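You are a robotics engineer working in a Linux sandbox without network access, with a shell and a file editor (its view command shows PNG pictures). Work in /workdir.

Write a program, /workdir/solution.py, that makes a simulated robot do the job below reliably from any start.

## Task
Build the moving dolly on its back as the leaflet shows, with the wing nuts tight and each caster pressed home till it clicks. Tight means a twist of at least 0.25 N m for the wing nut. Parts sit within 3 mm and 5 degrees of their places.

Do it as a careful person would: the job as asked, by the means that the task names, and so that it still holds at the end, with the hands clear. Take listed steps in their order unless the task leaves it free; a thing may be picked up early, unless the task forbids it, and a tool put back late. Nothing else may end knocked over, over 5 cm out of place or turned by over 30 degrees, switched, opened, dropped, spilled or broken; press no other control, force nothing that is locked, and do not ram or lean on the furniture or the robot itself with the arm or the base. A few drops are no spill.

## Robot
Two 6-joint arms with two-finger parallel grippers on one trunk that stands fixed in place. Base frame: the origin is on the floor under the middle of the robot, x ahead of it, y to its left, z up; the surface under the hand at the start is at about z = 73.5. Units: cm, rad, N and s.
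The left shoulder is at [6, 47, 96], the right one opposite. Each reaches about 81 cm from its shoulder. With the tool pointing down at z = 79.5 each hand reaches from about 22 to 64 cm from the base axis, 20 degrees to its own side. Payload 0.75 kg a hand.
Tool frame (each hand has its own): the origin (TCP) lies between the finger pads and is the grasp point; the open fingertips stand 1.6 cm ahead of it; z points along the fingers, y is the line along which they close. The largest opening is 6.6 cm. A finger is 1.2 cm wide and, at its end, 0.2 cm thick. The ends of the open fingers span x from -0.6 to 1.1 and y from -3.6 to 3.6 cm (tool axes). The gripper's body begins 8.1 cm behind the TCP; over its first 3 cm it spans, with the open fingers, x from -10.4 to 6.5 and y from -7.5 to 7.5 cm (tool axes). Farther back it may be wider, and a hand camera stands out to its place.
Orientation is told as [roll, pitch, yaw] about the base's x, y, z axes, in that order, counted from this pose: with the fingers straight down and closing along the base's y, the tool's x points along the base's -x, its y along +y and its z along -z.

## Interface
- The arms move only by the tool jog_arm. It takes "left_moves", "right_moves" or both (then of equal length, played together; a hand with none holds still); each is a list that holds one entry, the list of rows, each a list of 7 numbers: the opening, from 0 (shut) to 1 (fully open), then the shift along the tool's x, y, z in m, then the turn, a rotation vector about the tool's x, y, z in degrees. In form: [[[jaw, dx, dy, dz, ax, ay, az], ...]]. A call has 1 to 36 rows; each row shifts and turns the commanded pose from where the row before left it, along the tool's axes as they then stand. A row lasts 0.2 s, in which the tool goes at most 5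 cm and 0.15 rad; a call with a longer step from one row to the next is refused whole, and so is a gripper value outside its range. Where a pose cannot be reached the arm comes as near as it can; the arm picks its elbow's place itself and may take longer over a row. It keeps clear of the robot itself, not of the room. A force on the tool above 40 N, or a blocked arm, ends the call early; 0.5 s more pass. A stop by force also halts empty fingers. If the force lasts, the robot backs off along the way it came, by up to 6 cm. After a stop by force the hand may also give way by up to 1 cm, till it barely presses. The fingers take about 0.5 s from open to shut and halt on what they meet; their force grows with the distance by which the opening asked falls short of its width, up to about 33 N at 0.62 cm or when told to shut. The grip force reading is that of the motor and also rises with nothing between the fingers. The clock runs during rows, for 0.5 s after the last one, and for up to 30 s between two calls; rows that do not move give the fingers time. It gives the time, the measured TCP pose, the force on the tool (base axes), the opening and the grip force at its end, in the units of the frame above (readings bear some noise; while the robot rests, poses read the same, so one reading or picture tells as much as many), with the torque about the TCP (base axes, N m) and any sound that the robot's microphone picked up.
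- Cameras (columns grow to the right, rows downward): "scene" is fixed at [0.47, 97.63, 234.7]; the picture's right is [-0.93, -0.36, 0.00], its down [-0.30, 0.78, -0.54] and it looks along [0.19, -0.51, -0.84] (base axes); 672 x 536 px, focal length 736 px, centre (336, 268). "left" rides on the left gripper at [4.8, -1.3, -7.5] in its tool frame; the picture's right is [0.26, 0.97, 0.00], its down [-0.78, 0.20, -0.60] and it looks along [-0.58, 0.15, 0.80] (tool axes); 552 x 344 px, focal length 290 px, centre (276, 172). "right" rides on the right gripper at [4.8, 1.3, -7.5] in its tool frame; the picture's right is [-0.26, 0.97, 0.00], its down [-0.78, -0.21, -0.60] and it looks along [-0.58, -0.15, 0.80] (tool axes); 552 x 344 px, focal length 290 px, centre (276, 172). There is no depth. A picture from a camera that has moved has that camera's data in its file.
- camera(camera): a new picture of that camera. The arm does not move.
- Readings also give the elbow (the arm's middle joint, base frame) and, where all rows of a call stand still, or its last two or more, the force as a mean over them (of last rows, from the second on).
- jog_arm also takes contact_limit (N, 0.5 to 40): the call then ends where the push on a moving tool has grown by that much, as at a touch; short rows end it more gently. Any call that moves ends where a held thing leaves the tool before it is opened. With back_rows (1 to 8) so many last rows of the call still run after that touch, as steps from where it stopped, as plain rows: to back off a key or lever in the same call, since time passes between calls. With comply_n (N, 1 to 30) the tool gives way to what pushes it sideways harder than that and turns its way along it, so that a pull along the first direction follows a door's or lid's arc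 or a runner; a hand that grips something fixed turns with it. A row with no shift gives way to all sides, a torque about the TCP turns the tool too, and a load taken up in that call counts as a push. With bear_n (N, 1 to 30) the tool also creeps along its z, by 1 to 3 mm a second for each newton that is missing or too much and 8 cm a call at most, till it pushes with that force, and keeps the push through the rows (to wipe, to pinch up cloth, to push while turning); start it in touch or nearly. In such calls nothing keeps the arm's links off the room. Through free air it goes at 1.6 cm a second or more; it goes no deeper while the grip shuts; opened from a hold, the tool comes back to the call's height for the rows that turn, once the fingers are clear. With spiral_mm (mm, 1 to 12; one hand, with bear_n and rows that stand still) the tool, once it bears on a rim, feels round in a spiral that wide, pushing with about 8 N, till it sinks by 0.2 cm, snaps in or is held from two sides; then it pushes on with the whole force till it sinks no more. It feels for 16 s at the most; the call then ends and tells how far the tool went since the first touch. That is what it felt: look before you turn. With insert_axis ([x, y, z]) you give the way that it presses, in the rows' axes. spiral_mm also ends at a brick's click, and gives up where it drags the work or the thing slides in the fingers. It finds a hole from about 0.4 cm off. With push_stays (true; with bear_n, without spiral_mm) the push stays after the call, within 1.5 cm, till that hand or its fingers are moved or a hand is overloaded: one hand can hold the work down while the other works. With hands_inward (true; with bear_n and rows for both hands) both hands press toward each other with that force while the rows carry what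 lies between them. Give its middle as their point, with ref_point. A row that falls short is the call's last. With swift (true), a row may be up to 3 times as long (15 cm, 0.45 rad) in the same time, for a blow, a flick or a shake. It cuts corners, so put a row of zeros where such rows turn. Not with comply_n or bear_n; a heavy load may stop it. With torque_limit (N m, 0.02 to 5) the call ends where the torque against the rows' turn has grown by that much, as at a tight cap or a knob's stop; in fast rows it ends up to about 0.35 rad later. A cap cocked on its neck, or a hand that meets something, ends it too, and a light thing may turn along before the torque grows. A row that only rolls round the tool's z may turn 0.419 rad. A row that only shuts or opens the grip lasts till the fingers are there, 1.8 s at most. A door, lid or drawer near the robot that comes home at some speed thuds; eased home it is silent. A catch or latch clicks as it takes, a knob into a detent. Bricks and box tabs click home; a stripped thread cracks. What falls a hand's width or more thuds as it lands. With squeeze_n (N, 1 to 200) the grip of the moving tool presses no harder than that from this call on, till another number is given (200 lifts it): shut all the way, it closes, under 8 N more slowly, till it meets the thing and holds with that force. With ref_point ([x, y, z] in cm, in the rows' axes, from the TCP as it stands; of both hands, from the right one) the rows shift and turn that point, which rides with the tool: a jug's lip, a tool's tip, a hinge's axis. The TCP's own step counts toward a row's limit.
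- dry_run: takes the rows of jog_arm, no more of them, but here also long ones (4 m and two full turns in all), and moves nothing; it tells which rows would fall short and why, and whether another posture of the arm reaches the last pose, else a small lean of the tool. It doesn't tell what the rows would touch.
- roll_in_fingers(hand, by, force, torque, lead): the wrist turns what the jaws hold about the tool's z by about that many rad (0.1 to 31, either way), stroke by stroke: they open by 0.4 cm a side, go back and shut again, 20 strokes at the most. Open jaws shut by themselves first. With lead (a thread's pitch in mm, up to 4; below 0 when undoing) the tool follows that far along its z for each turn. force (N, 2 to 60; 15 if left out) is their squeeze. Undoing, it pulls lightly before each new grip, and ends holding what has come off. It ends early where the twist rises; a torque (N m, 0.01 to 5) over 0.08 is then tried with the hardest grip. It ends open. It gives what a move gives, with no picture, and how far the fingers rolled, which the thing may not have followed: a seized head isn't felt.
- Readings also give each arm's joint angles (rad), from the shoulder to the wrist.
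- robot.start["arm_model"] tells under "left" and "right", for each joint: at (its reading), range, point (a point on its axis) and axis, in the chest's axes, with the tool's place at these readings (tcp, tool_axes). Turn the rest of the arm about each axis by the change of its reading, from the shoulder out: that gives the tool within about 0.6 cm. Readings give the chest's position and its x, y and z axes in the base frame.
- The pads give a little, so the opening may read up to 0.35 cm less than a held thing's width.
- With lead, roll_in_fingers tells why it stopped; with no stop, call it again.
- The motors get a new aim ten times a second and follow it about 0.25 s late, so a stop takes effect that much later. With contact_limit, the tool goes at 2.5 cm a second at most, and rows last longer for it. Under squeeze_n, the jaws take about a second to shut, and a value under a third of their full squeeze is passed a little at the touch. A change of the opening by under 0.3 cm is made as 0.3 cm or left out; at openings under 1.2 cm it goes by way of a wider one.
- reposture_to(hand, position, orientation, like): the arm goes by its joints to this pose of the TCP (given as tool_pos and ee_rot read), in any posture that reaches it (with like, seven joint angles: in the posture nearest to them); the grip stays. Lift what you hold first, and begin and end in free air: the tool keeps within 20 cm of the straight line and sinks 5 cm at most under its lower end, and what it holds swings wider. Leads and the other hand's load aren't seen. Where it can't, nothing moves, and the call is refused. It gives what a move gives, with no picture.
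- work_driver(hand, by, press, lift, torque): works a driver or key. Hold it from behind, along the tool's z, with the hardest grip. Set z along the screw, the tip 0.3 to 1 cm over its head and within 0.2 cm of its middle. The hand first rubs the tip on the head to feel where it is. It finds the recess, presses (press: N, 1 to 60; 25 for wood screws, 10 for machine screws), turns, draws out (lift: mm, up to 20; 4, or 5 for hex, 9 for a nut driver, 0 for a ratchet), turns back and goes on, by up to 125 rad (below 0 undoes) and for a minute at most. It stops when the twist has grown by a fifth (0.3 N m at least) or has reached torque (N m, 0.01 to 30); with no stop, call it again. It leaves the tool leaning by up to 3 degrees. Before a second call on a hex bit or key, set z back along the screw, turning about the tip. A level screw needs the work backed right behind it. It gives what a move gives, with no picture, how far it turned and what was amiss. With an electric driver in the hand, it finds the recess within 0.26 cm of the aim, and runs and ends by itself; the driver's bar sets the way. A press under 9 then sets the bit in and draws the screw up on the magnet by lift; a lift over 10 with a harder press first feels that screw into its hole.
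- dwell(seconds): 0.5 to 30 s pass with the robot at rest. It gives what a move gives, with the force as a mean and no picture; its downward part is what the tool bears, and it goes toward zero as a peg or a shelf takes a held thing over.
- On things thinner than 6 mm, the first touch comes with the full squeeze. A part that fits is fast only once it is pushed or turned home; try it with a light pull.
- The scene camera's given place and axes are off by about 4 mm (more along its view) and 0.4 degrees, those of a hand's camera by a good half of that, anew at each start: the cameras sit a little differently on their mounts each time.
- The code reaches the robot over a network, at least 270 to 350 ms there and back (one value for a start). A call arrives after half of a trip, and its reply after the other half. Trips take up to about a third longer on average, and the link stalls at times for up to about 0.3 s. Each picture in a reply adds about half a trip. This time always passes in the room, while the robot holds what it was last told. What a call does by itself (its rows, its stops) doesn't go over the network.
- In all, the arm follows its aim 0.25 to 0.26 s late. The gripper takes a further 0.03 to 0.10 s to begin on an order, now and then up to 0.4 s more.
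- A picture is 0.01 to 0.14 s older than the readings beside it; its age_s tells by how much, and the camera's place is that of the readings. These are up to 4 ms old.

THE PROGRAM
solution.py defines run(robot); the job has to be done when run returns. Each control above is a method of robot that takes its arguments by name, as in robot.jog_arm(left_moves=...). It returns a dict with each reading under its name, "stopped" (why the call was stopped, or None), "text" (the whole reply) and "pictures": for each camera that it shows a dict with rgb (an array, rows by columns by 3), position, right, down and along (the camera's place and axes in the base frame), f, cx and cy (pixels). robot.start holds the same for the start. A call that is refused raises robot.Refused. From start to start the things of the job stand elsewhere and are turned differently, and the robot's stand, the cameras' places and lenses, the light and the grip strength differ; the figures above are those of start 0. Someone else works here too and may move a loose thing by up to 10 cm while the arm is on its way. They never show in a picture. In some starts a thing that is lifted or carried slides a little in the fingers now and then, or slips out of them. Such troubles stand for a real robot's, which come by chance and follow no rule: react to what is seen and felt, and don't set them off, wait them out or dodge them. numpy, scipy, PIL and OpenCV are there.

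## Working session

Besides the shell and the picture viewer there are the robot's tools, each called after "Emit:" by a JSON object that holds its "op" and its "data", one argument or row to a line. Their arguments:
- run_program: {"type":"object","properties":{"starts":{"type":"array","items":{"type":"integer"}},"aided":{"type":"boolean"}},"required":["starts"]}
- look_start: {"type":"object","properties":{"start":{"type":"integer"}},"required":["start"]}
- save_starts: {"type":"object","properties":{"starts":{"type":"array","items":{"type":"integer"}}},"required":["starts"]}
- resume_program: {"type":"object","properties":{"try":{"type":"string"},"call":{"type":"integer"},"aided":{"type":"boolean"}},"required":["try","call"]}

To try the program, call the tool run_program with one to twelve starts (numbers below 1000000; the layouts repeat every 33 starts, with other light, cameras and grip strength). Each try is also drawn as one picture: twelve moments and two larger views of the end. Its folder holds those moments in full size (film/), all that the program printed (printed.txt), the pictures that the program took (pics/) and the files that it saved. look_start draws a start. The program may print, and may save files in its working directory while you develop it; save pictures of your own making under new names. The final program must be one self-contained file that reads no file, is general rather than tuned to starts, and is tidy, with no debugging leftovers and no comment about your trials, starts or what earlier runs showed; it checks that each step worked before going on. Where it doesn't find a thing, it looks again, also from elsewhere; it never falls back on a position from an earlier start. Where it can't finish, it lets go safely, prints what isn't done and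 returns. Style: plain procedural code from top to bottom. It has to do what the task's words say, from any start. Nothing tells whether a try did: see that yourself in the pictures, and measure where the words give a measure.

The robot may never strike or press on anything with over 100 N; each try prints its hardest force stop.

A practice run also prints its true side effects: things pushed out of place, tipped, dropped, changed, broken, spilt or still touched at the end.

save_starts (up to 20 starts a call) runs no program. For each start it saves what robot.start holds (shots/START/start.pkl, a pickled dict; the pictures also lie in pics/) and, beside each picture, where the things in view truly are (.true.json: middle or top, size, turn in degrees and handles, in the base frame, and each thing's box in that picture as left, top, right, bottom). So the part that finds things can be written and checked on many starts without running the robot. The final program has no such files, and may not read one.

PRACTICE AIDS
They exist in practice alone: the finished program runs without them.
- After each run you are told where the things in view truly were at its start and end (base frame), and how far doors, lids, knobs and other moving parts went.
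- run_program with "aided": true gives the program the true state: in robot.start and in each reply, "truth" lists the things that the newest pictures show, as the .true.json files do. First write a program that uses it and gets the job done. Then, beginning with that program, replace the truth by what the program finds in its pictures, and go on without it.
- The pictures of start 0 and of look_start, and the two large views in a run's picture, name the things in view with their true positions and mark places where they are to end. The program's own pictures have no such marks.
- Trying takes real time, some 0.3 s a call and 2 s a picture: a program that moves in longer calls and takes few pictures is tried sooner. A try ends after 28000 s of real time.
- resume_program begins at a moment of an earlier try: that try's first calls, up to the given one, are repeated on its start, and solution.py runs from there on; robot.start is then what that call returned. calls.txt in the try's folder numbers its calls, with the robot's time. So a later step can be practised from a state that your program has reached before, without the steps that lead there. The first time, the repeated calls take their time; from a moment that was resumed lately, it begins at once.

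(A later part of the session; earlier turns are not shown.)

View /tmp/stops.png

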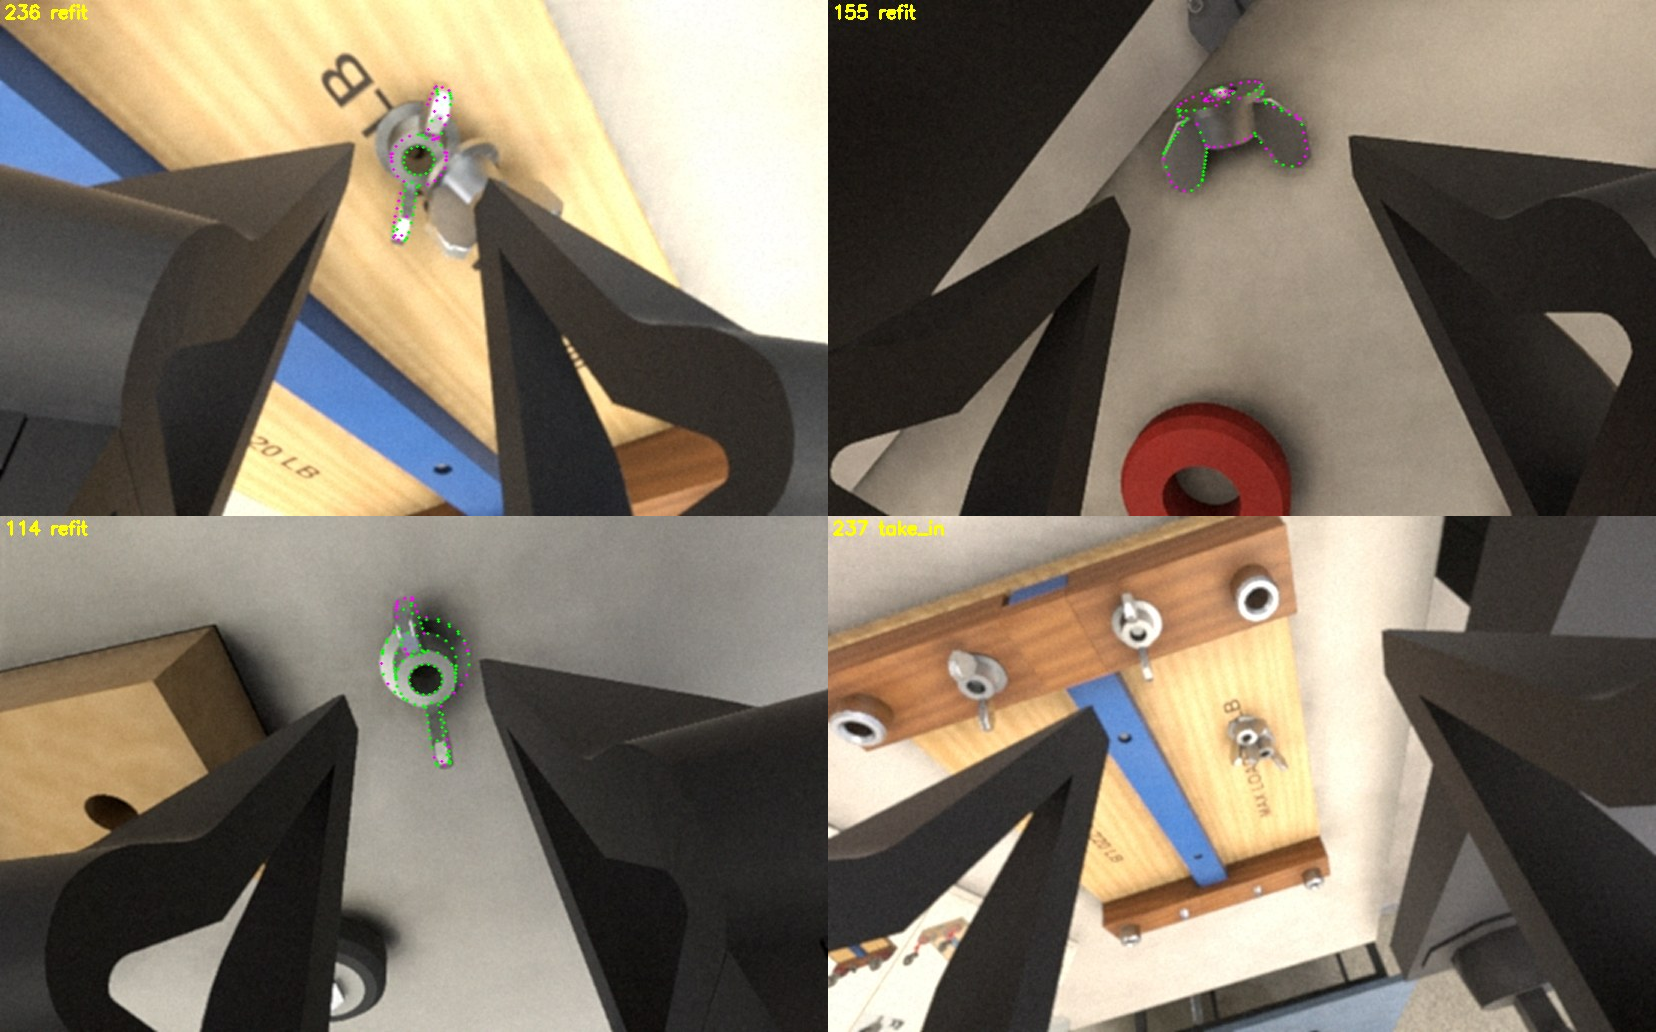

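View /workdir/runs/037_start355/film.png

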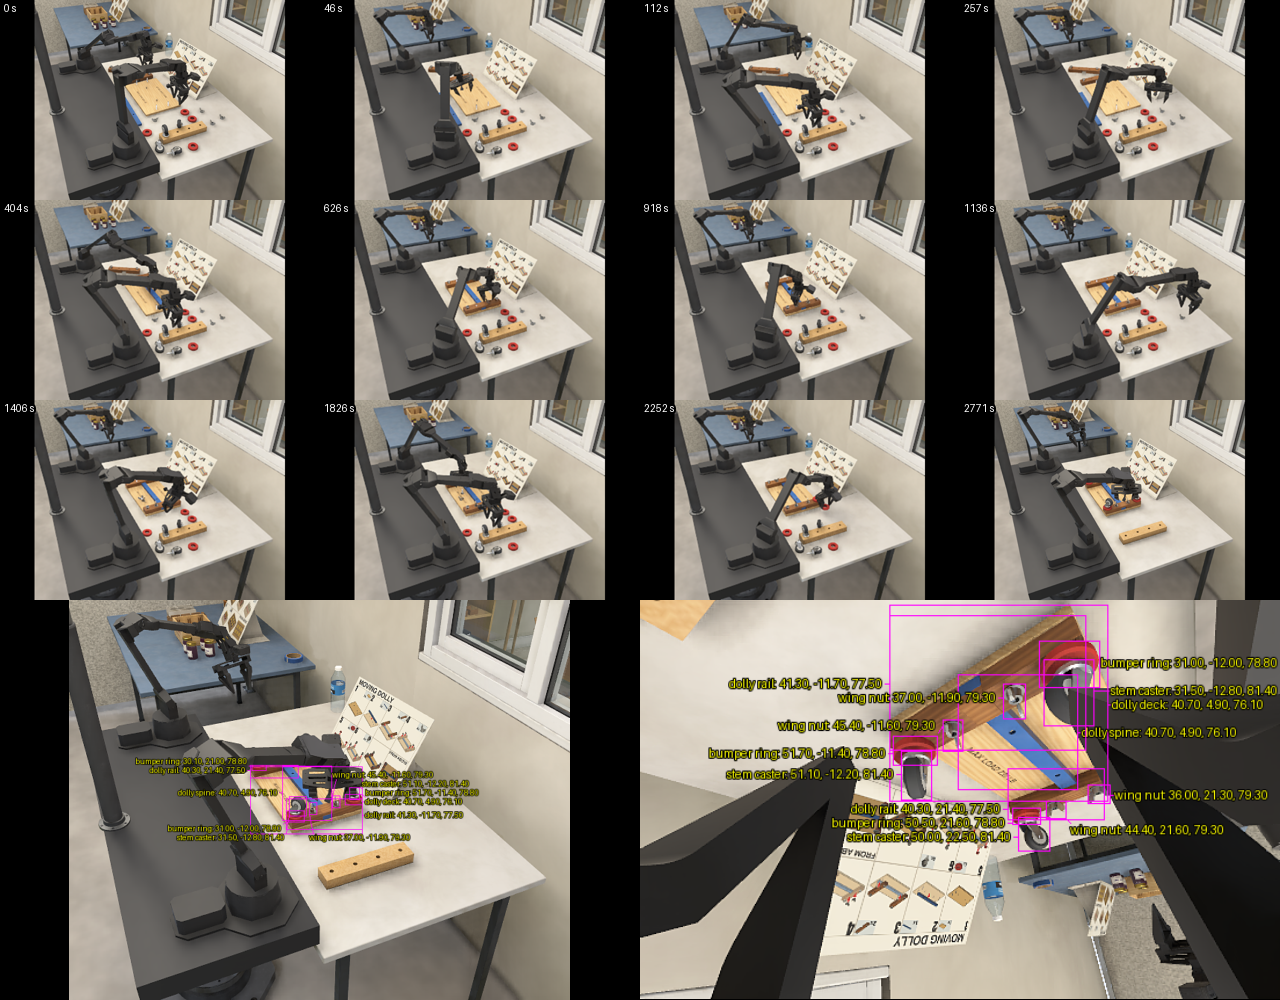

